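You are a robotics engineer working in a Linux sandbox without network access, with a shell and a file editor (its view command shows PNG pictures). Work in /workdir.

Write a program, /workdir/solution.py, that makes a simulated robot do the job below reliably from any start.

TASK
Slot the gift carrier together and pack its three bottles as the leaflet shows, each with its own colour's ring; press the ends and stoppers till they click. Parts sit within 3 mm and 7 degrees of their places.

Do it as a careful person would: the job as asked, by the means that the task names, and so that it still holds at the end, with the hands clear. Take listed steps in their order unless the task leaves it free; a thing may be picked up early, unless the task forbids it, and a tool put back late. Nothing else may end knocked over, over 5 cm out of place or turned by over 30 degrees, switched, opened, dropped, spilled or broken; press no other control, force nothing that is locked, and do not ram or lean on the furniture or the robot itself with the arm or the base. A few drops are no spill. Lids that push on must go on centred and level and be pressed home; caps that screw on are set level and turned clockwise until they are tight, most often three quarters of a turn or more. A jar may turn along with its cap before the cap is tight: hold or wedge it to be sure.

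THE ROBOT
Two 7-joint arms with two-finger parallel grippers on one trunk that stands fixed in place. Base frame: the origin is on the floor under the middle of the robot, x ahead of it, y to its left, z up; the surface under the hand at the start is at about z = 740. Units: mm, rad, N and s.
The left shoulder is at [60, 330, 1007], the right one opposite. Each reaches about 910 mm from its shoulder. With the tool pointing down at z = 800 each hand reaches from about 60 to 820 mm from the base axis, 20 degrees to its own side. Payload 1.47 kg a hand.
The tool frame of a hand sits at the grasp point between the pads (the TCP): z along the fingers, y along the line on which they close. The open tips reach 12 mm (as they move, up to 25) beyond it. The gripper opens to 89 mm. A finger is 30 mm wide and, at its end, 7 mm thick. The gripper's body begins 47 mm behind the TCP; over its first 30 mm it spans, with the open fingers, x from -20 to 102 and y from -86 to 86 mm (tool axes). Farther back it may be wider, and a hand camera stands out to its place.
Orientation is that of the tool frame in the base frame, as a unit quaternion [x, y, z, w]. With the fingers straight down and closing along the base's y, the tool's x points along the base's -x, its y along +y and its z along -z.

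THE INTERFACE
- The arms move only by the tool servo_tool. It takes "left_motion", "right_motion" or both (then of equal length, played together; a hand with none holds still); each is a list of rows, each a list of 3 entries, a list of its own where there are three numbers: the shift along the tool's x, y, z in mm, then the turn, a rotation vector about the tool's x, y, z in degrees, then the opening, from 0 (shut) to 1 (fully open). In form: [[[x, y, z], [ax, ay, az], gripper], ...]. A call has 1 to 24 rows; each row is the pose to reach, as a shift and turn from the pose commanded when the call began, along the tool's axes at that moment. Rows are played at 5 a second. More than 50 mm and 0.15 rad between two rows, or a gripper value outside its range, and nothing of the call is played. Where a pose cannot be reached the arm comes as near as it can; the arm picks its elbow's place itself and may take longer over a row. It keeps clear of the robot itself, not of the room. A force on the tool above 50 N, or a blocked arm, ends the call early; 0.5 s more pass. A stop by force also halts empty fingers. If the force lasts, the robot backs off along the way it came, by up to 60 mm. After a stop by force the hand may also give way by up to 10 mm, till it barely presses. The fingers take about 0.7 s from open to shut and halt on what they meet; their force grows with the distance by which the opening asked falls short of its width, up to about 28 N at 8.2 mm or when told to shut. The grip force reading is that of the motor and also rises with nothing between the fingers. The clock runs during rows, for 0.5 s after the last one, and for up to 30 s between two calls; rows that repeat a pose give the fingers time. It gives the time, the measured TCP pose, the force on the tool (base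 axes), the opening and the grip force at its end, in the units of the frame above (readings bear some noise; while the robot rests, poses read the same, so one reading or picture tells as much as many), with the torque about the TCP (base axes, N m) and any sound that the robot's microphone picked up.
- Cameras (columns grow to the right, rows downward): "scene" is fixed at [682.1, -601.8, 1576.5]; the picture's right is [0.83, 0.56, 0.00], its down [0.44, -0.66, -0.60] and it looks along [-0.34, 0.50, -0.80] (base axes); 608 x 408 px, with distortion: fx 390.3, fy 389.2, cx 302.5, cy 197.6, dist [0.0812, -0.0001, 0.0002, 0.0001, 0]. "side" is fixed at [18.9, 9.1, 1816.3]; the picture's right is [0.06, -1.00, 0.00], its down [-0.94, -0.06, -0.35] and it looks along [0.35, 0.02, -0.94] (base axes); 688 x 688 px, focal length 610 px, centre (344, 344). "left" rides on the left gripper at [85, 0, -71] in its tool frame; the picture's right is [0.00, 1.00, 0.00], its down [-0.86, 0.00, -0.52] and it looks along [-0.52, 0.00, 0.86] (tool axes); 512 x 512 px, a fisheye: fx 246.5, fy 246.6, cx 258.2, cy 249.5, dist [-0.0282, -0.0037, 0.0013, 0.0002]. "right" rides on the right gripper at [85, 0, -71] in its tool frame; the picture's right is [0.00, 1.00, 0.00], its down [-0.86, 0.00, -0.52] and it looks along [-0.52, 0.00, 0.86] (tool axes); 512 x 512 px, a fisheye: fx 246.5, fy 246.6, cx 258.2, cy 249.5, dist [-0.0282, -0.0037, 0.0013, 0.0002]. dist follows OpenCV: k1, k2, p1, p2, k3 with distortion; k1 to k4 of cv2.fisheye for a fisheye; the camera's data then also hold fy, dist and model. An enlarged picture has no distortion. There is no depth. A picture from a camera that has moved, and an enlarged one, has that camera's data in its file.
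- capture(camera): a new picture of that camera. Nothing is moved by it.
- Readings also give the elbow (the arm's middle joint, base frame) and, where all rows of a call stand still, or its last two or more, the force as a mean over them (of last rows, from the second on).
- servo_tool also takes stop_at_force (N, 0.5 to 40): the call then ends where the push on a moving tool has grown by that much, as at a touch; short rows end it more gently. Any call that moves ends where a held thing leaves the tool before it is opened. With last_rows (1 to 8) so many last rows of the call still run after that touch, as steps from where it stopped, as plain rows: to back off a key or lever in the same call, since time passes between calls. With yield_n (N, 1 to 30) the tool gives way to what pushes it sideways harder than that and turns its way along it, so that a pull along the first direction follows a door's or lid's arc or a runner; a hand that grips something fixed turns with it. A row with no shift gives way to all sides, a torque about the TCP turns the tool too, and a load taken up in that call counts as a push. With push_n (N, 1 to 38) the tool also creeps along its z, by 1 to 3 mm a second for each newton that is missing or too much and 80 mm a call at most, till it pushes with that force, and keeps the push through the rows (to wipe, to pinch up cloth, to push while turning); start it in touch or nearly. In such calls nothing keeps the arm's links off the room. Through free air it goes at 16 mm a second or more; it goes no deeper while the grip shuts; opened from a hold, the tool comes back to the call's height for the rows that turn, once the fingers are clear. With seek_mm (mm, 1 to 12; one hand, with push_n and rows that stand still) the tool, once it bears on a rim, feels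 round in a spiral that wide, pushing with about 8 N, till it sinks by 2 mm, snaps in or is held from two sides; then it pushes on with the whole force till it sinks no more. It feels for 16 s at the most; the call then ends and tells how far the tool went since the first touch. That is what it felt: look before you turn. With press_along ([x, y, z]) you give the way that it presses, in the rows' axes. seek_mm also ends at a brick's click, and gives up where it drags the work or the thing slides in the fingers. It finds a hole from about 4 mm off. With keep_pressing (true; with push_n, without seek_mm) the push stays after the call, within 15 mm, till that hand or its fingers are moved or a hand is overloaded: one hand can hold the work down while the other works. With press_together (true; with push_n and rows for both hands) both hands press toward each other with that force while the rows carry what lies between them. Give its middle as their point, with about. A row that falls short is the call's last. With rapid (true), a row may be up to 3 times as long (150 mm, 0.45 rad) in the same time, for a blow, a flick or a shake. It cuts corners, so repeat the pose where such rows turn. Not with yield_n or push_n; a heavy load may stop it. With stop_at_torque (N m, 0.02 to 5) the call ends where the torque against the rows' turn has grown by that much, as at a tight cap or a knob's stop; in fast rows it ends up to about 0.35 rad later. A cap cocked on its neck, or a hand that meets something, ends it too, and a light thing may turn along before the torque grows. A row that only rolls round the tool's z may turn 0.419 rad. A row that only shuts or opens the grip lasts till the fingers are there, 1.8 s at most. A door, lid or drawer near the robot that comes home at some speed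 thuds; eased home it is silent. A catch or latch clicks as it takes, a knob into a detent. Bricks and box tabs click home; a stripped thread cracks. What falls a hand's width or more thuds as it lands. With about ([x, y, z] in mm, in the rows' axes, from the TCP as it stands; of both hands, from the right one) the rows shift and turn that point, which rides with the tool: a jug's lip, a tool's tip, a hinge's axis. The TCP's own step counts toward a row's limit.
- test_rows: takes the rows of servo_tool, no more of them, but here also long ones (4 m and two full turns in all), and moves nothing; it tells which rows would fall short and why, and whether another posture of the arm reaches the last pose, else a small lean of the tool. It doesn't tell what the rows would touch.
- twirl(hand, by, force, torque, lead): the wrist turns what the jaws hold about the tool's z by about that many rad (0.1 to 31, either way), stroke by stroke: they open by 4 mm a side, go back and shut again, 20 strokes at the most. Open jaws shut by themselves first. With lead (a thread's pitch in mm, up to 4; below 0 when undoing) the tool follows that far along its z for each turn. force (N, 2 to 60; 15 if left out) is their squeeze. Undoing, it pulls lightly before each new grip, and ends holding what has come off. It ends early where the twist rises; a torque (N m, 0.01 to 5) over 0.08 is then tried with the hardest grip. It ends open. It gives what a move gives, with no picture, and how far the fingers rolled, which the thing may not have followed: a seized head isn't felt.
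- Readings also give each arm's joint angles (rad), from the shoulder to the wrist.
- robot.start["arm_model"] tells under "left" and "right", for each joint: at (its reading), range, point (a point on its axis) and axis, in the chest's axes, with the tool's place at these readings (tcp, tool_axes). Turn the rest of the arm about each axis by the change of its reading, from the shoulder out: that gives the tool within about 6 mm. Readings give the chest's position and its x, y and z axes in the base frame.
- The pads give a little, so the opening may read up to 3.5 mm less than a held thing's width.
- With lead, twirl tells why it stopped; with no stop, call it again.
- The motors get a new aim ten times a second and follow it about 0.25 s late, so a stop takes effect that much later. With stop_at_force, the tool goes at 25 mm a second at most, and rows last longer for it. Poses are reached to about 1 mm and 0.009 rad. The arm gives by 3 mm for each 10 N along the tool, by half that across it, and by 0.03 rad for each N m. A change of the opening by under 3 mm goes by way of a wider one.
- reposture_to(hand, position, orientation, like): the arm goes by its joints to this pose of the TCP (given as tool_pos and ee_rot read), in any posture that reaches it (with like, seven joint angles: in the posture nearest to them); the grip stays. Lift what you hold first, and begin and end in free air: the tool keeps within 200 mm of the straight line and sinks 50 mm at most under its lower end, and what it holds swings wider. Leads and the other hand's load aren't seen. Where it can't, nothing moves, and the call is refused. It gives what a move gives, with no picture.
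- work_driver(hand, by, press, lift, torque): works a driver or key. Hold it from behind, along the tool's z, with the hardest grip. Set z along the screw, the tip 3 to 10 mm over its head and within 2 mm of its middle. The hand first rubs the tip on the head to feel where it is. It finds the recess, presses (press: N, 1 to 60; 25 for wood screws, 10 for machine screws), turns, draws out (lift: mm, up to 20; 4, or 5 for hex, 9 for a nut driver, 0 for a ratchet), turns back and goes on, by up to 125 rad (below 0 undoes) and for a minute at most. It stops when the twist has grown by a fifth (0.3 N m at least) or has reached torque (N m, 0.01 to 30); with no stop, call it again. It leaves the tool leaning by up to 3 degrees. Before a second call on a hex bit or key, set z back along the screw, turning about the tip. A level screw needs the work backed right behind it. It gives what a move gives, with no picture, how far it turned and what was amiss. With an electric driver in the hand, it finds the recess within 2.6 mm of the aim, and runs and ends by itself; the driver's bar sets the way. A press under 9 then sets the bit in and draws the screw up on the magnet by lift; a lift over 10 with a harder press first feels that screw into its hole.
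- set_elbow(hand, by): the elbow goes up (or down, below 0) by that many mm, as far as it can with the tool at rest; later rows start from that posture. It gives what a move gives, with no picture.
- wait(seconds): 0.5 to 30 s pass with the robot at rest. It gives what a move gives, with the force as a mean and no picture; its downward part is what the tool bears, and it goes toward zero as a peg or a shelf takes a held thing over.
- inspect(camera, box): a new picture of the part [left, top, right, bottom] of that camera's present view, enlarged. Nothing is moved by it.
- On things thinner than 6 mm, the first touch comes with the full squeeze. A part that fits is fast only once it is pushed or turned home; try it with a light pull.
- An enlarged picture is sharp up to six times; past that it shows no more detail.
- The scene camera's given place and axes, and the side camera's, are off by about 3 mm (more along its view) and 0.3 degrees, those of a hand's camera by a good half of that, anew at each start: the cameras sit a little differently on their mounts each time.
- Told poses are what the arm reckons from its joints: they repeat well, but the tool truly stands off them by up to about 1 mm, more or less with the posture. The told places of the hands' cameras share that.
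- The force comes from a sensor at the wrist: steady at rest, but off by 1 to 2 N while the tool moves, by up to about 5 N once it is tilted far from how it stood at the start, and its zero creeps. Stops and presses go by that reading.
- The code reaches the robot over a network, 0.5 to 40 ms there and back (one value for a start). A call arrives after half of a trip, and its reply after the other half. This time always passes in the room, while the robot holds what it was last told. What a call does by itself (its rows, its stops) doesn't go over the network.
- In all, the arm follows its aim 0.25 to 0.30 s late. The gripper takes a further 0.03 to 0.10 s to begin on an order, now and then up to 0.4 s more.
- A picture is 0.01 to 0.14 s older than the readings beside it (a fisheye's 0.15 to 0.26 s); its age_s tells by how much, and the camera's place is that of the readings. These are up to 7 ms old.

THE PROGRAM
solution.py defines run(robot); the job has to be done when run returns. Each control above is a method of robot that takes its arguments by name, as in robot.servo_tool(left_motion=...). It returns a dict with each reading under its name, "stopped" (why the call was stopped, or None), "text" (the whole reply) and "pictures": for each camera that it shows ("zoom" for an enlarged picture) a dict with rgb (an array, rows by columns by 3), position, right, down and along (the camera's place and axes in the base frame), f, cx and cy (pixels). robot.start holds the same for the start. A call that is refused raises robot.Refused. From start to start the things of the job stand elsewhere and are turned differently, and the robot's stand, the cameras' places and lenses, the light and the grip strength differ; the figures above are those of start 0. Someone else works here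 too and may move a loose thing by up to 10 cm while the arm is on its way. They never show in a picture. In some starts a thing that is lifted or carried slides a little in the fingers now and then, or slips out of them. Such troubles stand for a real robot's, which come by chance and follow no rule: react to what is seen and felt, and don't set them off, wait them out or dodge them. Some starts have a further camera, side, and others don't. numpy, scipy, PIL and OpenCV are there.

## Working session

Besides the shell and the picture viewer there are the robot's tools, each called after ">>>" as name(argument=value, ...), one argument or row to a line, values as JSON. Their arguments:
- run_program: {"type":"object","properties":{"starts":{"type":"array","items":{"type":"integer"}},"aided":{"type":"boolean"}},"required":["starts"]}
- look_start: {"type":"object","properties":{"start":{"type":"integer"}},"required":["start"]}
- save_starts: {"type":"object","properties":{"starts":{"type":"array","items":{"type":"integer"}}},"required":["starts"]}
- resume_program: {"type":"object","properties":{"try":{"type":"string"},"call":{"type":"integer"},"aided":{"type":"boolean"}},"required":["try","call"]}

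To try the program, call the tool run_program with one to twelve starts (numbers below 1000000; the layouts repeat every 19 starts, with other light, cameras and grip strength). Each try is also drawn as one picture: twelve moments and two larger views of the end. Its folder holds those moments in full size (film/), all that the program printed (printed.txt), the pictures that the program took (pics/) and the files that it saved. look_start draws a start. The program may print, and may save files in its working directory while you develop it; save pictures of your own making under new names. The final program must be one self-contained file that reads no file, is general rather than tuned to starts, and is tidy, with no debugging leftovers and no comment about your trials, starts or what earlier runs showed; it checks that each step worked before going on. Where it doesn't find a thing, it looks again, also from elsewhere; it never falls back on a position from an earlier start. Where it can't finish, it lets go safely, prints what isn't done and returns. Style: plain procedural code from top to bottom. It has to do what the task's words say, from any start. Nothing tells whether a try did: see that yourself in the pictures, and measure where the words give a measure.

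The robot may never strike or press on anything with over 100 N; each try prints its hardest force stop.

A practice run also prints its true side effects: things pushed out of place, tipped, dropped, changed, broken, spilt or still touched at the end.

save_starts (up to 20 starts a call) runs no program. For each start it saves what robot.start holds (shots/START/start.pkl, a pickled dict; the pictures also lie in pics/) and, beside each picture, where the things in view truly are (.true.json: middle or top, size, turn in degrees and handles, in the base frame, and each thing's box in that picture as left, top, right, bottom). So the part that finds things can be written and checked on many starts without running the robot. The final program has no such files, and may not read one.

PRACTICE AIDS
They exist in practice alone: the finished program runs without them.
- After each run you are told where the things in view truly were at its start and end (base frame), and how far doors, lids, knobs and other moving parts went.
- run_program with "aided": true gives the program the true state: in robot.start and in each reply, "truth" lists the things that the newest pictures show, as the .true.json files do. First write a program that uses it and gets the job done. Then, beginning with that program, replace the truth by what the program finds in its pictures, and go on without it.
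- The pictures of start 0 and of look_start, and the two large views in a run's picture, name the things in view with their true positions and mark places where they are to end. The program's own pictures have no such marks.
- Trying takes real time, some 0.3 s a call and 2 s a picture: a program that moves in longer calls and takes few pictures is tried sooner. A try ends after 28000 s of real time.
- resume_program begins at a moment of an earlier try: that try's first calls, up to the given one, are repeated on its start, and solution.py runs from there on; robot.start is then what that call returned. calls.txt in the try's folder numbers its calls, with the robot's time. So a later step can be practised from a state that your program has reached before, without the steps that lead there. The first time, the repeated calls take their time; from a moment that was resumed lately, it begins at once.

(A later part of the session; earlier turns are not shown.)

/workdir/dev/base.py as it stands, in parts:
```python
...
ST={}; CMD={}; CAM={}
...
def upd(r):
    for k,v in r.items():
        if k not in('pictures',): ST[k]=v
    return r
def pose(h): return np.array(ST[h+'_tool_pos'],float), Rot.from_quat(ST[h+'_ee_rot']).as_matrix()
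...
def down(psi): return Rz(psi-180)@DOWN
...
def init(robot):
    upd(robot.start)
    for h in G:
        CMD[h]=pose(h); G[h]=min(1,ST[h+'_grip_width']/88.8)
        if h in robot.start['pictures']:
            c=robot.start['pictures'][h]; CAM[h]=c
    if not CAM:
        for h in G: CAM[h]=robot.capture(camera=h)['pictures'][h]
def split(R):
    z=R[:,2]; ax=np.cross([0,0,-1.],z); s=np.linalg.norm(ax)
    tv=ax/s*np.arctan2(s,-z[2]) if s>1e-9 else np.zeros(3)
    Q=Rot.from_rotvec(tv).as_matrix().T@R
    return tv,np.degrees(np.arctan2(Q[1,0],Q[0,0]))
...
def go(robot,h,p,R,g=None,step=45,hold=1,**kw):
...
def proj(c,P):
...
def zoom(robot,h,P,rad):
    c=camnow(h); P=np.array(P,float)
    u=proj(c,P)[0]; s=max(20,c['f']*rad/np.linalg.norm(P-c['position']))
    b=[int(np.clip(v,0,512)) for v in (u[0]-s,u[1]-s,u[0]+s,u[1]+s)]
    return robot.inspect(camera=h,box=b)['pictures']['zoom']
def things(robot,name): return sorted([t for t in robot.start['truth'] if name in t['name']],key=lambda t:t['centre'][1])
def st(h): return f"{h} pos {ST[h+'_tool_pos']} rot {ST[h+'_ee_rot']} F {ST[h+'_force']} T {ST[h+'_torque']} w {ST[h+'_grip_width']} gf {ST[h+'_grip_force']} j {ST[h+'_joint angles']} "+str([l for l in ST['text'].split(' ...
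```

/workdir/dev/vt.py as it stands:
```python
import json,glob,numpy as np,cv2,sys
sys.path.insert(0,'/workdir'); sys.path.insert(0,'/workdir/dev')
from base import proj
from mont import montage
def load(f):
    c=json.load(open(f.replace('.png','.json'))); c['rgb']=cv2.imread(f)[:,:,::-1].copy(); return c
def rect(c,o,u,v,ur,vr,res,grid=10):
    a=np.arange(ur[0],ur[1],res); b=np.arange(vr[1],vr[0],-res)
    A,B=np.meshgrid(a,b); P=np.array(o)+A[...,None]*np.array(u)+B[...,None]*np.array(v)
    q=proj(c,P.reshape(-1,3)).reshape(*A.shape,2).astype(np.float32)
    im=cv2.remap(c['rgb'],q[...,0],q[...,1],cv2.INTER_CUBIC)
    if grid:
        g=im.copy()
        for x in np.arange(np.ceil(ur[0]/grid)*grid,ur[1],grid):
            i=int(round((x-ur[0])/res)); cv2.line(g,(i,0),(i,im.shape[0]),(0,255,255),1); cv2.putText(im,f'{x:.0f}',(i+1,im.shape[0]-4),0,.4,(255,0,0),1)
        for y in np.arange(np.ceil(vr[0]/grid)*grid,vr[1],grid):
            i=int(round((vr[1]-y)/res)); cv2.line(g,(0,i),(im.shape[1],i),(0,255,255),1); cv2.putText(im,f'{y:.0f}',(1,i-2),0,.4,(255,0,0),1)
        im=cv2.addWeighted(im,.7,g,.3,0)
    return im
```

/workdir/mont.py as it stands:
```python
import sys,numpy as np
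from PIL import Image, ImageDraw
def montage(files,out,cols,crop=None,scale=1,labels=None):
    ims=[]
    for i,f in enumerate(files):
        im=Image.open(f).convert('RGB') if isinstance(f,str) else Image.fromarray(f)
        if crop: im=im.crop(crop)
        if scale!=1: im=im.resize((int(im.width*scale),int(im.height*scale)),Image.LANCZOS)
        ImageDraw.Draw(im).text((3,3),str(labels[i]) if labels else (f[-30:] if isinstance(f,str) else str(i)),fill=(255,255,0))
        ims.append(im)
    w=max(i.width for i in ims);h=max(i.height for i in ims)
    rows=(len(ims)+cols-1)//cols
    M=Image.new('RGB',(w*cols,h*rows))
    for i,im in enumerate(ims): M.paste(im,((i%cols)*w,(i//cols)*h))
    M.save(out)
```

View /workdir/v/a.png

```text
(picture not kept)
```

View /workdir/runs/008_start31/film.png

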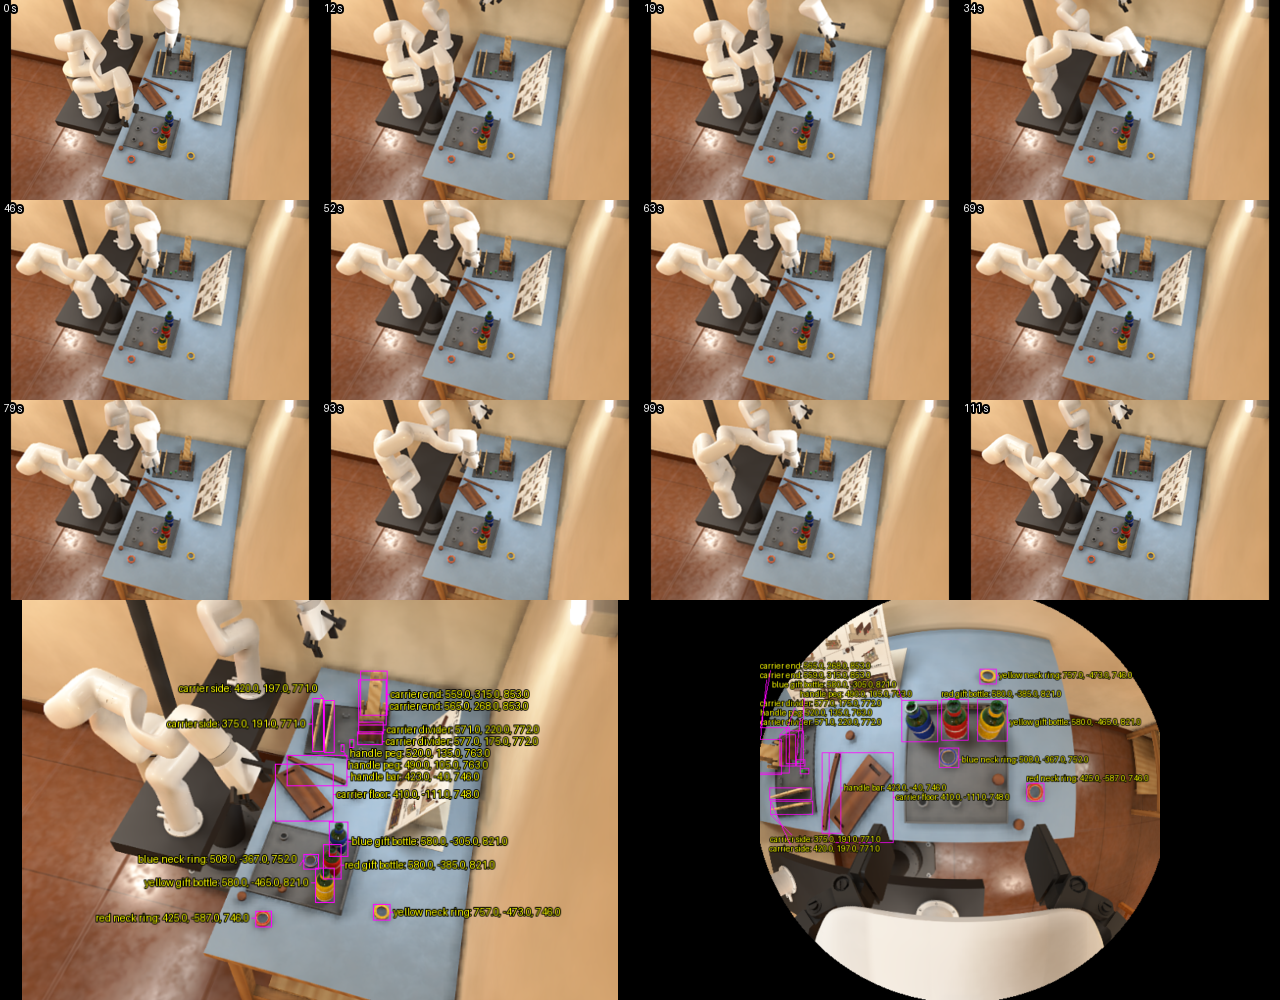

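```bash
cd /workdir
cat > dev/k1.py <<'E'
import sys; sys.path.insert(0,'/workdir/dev')
from vt import *
import pickle
from scipy.spatial.transform import Rotation as Rot
def fk(m,q):
    R=np.eye(3);t=np.zeros(3);P=[];A=[]
    for i in range(7):
        p=np.array(m['point'][i]);a=np.array(m['axis'][i]);a=a/np.linalg.norm(a)
        P.append(R@p+t);A.append(R@a)
        Q=Rot.from_rotvec(a*(q[i]-m['at'][i])).as_matrix()
        t=t+R@(p-Q@p);R=R@Q
    return np.array(P)+[0,0,1007],np.array(A),R@m['tcp']+t+[0,0,1007],R@np.array(m['tool_axes']).T
if __name__=='__main__':
  s=pickle.load(open('shots/0/start.pkl','rb'))
  for h in ('left','right'):
    P,A,t,R=fk(s['arm_model'][h],np.zeros(7)); print(np.round(P,1),np.round(A,2),t.round(1),R.round(2))
  P,A,t,R=fk(s['arm_model']['left'],[0.4,-0.901,-0.182,2.485,-0.281,1.126,-0.304]);print(P.round(),A[3],t)
  ims=[]
  for i in (0,1,15):
    s=pickle.load(open(f'shots/{i}/start.pkl','rb')); c=s['pictures']['side']; im=c['rgb'].copy()
    for h in ('left','right'):
        P,A,t,R=fk(s['arm_model'][h],s[h+'_joint angles'])
        u=proj(c,np.r_[P,[t]]).astype(np.int32); cv2.polylines(im,[u],False,(255,0,0),1)
        for p in (P[3],P[4],(P[3]+P[4])/2):
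            for k in range(-150,151,50):
                v=proj(c,p+A[3]*k)[0].astype(int); cv2.circle(im,tuple(v.tolist()),3,(0,0,255) if k>0 else (0,160,0),-1)
    ims.append(im)
  montage(ims,'v/a.png',3,scale=.9)
E
python3 dev/k1.py | tr -s ' \n' ' '
cat > dev/e1.py <<'E'
LOG=open('log.txt','w')
def log(*a): print(*a,file=LOG,flush=True)
def run(robot):
    init(robot); t=time.time(); h='left'
    f=np.array(things(robot,'floor')[0]['centre'])
    log(ST['left_elbow'],ST['left_joint angles'])
    r=upd(robot.set_elbow(hand=h,by=100)); log(st(h),ST['left_elbow'])
    go(robot,h,[440,70,1090],down(-30)); log(st(h),ST['left_elbow'])
    r=upd(robot.set_elbow(hand=h,by=100)); log(st(h),ST['left_elbow'])
    q=np.array([440,70,960.])
    go(robot,h,q,down(-30))
    for ax in range(3):
        for d in (0,.2,.4,.6,.8,1,1.2,1.4,1.6,1.8,2,1.6,1.2,.8,.4,0):
            e=np.zeros(3);e[ax]=d
            go(robot,h,q+e,down(-30),hold=0)
            c=zoom(robot,h,f+[0,94,8],50)
            log(ax,d,np.round(pose(h)[0]-q,1).tolist(),ST['left_joint angles'],c['position'],c['along'])
E
cat dev/base.py dev/e1.py > solution.py
```

```text
[[ 60. 330. 1007. ] [ 60. 330. 1007. ] [ 60. 330. 1300. ] [ 112.5 330.1 1300. ] [ 35. 330. 1642.5] [ 35. 330. 1642.5] [ -41. 330. 1739.5]] [[ 0. 0. -1.] [ 0. 1. 0.] [-0. -0. -1.] [-0. 1. 0.] [-0. 0. -1.] [-0. 1. 0.] [-0. 0. -1.]] [ -41. 330.1 1889.3] [[-1. 0. 0.] [-0. -1. -0.] [ 0. -0. 1.]] [[ 60. -330. 1007. ] [ 60. -330. 1007. ] [ 60. -330. 1300. ] [ 112.6 -329.9 1300. ] [ 35.1 -330. 1642.5] [ 35.1 -330. 1642.5] [ -40.9 -330. 1739.5]] [[ 0. 0. 1.] [ 0. 1. 0.] [-0. 0. 1.] [ 0. 1. -0.] [ 0. 0. 1.] [-0. 1. -0.] [ 0. 0. 1.]] [ -40.8 -330. 1889.3] [[-1. -0. 0.] [ 0. -1. 0.] [ 0. 0. 1.]] [[ 60. 330. 1007.] [ 60. 330. 1007.] [-152. 419. 1189.] [-118. 416.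 1229.] [ 215. 328. 1299.] [ 215. 328. 1299.] [ 321. 304. 1242.]] [ 0.27944163 0.94961752 -0.14191175] [ 385.77426657 304.70550185 1106.95233273] 
```

View /workdir/v/a.png

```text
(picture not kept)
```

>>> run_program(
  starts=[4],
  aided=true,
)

```text
start 4: the program ran to its end; ended at 45 s after 100 calls; force stops 0; side effects: none; picture: runs/009_start4/film.png
truly, at the start (base frame, mm): carrier floor middle [438.0, 67.0, 748.0], turned -91.0 degrees; carrier side middle [327.0, 345.0, 771.0], turned -90.0 degrees; carrier divider middle [525.0, 349.0, 772.0], turned -90.0 degrees; handle peg middle [273.0, 451.0, 757.0], turned 22.0 degrees; carrier side middle [372.0, 345.0, 771.0], turned -90.0 degrees; carrier divider middle [525.0, 303.0, 772.0], turned -90.0 degrees; handle peg middle [338.0, 152.0, 757.0], turned -95.0 degrees; handle bar middle [372.0, 191.0, 746.0], turned -179.0 degrees; red gift bottle middle [323.0, 80.0, 815.0], turned -57.0 degrees; red neck ring middle [303.0, -2.0, 746.0], turned 8.0 degrees; yellow gift bottle middle [513.0, -221.0, 821.0], turned 164.0 degrees; yellow neck ring middle [340.0, -434.0, 746.0], turned -27.0 degrees; blue gift bottle middle [412.0, -210.0, 821.0], turned 180.0 degrees; blue neck ring middle [581.0, -45.0, 746.0], turned 105.0 degrees; carrier end middle [525.0, 445.0, 853.0], turned -90.0 degrees; carrier end middle [525.0, 397.0, 853.0], turned -90.0 degrees
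truly, at the end (base frame, mm): carrier floor middle [438.0, 67.0, 748.0], turned -91.0 degrees; carrier side middle [327.0, 345.0, 771.0], turned -90.0 degrees; carrier divider middle [525.0, 349.0, 772.0], turned -90.0 degrees; handle peg middle [273.0, 451.0, 757.0], turned 22.0 degrees; carrier side middle [372.0, 345.0, 771.0], turned -90.0 degrees; carrier divider middle [525.0, 303.0, 772.0], turned -90.0 degrees; handle peg middle [338.0, 152.0, 757.0], turned -95.0 degrees; handle bar middle [372.0, 191.0, 746.0], turned -179.0 degrees; red gift bottle middle [323.0, 80.0, 815.0], turned -57.0 degrees; red neck ring middle [303.0, -2.0, 746.0], turned 8.0 degrees; yellow gift bottle middle [513.0, -221.0, 821.0], turned 164.0 degrees; yellow neck ring middle [340.0, -434.0, 746.0], turned -27.0 degrees; blue gift bottle middle [412.0, -210.0, 821.0], turned 180.0 degrees; blue neck ring middle [581.0, -45.0, 746.0], turned 105.0 degrees; carrier end middle [525.0, 445.0, 853.0], turned -90.0 degrees; carrier end middle [525.0, 397.0, 853.0], turned -90.0 degrees
```

```bash
cd /workdir; d=$(ls -d runs/* | tail -1); echo $d; head -20 $d/log.txt | sed 's/rot \[[^]]*\]//;s/F \[.*gf//'; python3 -c "
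import sys; sys.path.insert(0,'dev')
from vt import *
fs=sorted(glob.glob('$d/pics/*zoom.png')); L=open('$d/log.txt').read().split('\n')[4:]
c0=load(fs[0]);ref=None
for f,l in zip(fs,L):
    c=load(f); p=c['position']; c.update({k:c0[k] for k in ('position','right','down','along')})
    g=rect(c,[438,161,756],[1,0,0],[0,1,0],(-32,32),(-12,12),.1,0).astype(np.float32).mean(2)
    if ref is None: ref=g
    W=np.eye(2,3,dtype=np.float32); cv2.findTransformECC(ref,g,W,cv2.MOTION_TRANSLATION,(3,200,1e-6),None,15)
    c1=load(f); 
    o=np.array([438,161,756.]); u=proj(c1,o)[0]
    from scipy.optimize import least_squares
    e=least_squares(lambda v:proj(c,o+[v[0],v[1],0])[0]-u,[0,0]).x
    print(l[:26],'seen',(-W[0,2]*.1).round(2),(W[1,2]*.1).round(2),'told',(-e).round(2))
" | head -32
```

```text
runs/009_start4
[114.0, 443.1, 1277.2] [1.62, -0.471, -1.189, 2.072, -0.456, 1.288, -2.534]
left pos [482.1, 229.2, 1001.3]   0.1 j [0.99, -0.185, -0.705, 2.093, -0.129, 1.194, -2.801] ['clock: 1.4', 'left hand out of reach, approached as far as the arm can: row 1'] [79.9, 361.0, 1302.1]
left pos [440.7, 69.5, 1089.6]   0.0 j [0.887, -0.058, -0.274, 1.752, -0.019, 1.447, 0.091] ['clock: 6.0'] [92.1, 313.1, 1301.9]
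left pos [440.6, 69.7, 1089.6]   0.0 j [0.887, -0.059, -0.274, 1.752, -0.019, 1.447, 0.089] ['clock: 6.8', 'left hand out of reach, approached as far as the arm can: row 1'] [92.1, 313.1, 1301.9]
0 0 [0.1, -0.1, 0.0] [0.859, -0.021, -0.257, 2.086, -0.009, 1.077, 0.082] [ 513.    27.4 1031.1] [-0.4451  0.2596 -0.857 ]
0 0.2 [0.2, -0.1, 0.0] [0.859, -0.021, -0.257, 2.086, -0.009, 1.077, 0.082] [ 513.    27.4 1031.1] [-0.4451  0.2597 -0.857 ]
0 0.4 [0.2, -0.1, 0.0] [0.859, -0.021, -0.257, 2.086, -0.009, 1.077, 0.082] [ 513.    27.4 1031.1] [-0.4451  0.2597 -0.8569]
0 0.6 [0.2, -0.1, 0.0] [0.859, -0.021, -0.257, 2.086, -0.009, 1.077, 0.082] [ 513.    27.4 1031.1] [-0.4451  0.2597 -0.8569]
0 0.8 [1.6, 0.0, -0.1] [0.859, -0.017, -0.257, 2.08, -0.009, 1.079, 0.08] [ 514.3   27.1 1031.1] [-0.4455  0.2594 -0.8569]
0 1 [1.5, -0.1, -0.1] [0.859, -0.017, -0.257, 2.08, -0.009, 1.079, 0.08] [ 514.2   27.  1031.1] [-0.4453  0.2595 -0.8569]
0 1.2 [1.5, -0.1, -0.1] [0.859, -0.017, -0.257, 2.08, -0.009, 1.079, 0.08] [ 514.2   27.  1031.1] [-0.4453  0.2594 -0.8569]
0 1.4 [1.5, -0.1, -0.1] [0.859, -0.017, -0.257, 2.08, -0.009, 1.079, 0.08] [ 514.2   27.  1031.1] [-0.4453  0.2595 -0.8569]
0 1.6 [1.5, -0.1, -0.1] [0.859, -0.017, -0.257, 2.08, -0.009, 1.079, 0.08] [ 514.2   27.  1031.1] [-0.4453  0.2595 -0.8569]
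0 1.8 [1.5, -0.1, -0.1] [0.859, -0.017, -0.257, 2.08, -0.009, 1.079, 0.08] [ 514.2   27.  1031.1] [-0.4453  0.2595 -0.8569]
0 2 [2.2, 0.3, 0.0] [0.857, -0.016, -0.258, 2.079, -0.007, 1.079, 0.077] [ 515.2   27.6 1031.1] [-0.4453  0.2595 -0.857 ]
0 1.6 [1.5, -0.5, 0.1] [0.859, -0.017, -0.257, 2.08, -0.009, 1.079, 0.08] [ 514.3   26.7 1031.1] [-0.445   0.2597 -0.857 ]
0 1.2 [1.5, -0.4, 0.1] [0.859, -0.017, -0.257, 2.08, -0.009, 1.079, 0.08] [ 514.3   26.8 1031.1] [-0.445   0.2595 -0.8571]
0 0.8 [1.5, -0.4, 0.1] [0.859, -0.017, -0.257, 2.08, -0.009, 1.079, 0.08] [ 514.3   26.8 1031.1] [-0.445   0.2596 -0.857 ]
0 0.4 [1.5, -0.4, 0.1] [0.859, -0.017, -0.257, 2.08, -0.009, 1.079, 0.08] [ 514.3   26.8 1031.1] [-0.445   0.2596 -0.857 ]
0 0 [0.6, -0.8, 0.0] [0.859, -0.017, -0.255, 2.082, -0.009, 1.079, 0.082] [ 513.4   26.4 1031.1] [-0.4453  0.2597 -0.857 ]
0 0 [0.1, -0.1, 0.0] [0.85 seen -0.0 -0.0 told [-0. -0.]
0 0.2 [0.2, -0.1, 0.0] [0. seen 0.03 0.01 told [-0.01  0.01]
0 0.4 [0.2, -0.1, 0.0] [0. seen 0.03 0.01 told [-0.01  0.01]
0 0.6 [0.2, -0.1, 0.0] [0. seen 0.04 0.01 told [-0.01  0.01]
0 0.8 [1.6, 0.0, -0.1] [0. seen 1.46 -0.43 told [ 1.16 -0.34]
0 1 [1.5, -0.1, -0.1] [0.8 seen 1.44 -0.26 told [ 1.12 -0.44]
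0 1.2 [1.5, -0.1, -0.1] [0 seen 1.45 -0.23 told [ 1.11 -0.45]
0 1.4 [1.5, -0.1, -0.1] [0 seen 1.45 -0.25 told [ 1.12 -0.44]
0 1.6 [1.5, -0.1, -0.1] [0 seen 1.45 -0.24 told [ 1.12 -0.44]
0 1.8 [1.5, -0.1, -0.1] [0 seen 1.45 -0.25 told [ 1.12 -0.44]
0 2 [2.2, 0.3, 0.0] [0.857 seen 1.9 -0.05 told [2.14 0.14]
0 1.6 [1.5, -0.5, 0.1] [0. seen 1.67 0.08 told [ 1.37 -0.72]
0 1.2 [1.5, -0.4, 0.1] [0. seen 1.3 -0.24 told [ 1.33 -0.65]
0 0.8 [1.5, -0.4, 0.1] [0. seen 1.31 -0.25 told [ 1.33 -0.66]
0 0.4 [1.5, -0.4, 0.1] [0. seen 1.31 -0.26 told [ 1.33 -0.66]
0 0 [0.6, -0.8, 0.0] [0.85 seen 0.56 -0.92 told [ 0.34 -1.03]
1 0 [0.7, -0.8, 0.0] [0.85 seen 0.48 -0.83 told [ 0.42 -1.06]
1 0.2 [0.2, 0.0, -0.4] [0. seen 0.61 -0.81 told [ 0.01 -0.33]
1 0.4 [0.2, 0.0, -0.3] [0. seen 0.03 -0.01 told [-0.02 -0.28]
1 0.6 [0.2, 0.0, -0.3] [0. seen 0.04 -0.02 told [-0.06 -0.25]
1 0.8 [1.0, 0.7, -0.1] [0. seen 0.8 0.57 told [0.81 0.22]
1 1 [0.9, 0.6, -0.1] [0.85 seen 0.82 0.54 told [0.67 0.16]
1 1.2 [0.9, 0.6, -0.1] [0. seen 0.82 0.57 told [0.76 0.17]
1 1.4 [0.3, 1.4, 0.0] [0.8 seen 0.15 1.29 told [0.03 0.97]
1 1.6 [0.4, 1.3, 0.1] [0.8 seen 0.16 1.32 told [0.13 0.91]
1 1.8 [0.3, 1.3, 0.1] [0.8 seen 0.14 1.32 told [0.12 0.91]
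1 2 [0.3, 1.3, 0.1] [0.857 seen 0.15 1.33 told [0.12 0.91]
1 1.6 [0.3, 1.3, 0.1] [0.8 seen 0.14 1.33 told [0.1  0.93]
1 1.2 [0.3, 1.3, 0.1] [0.8 seen 0.13 1.32 told [0.1  0.93]
1 0.8 [1.0, 0.6, -0.2] [0. seen 0.88 0.55 told [ 0.61 -0.  ]
1 0.4 [1.0, 0.6, -0.3] [0. seen 0.78 0.5 told [0.6  0.07]
1 0 [1.0, 0.7, -0.3] [0.85 seen 0.78 0.52 told [0.62 0.05]
```

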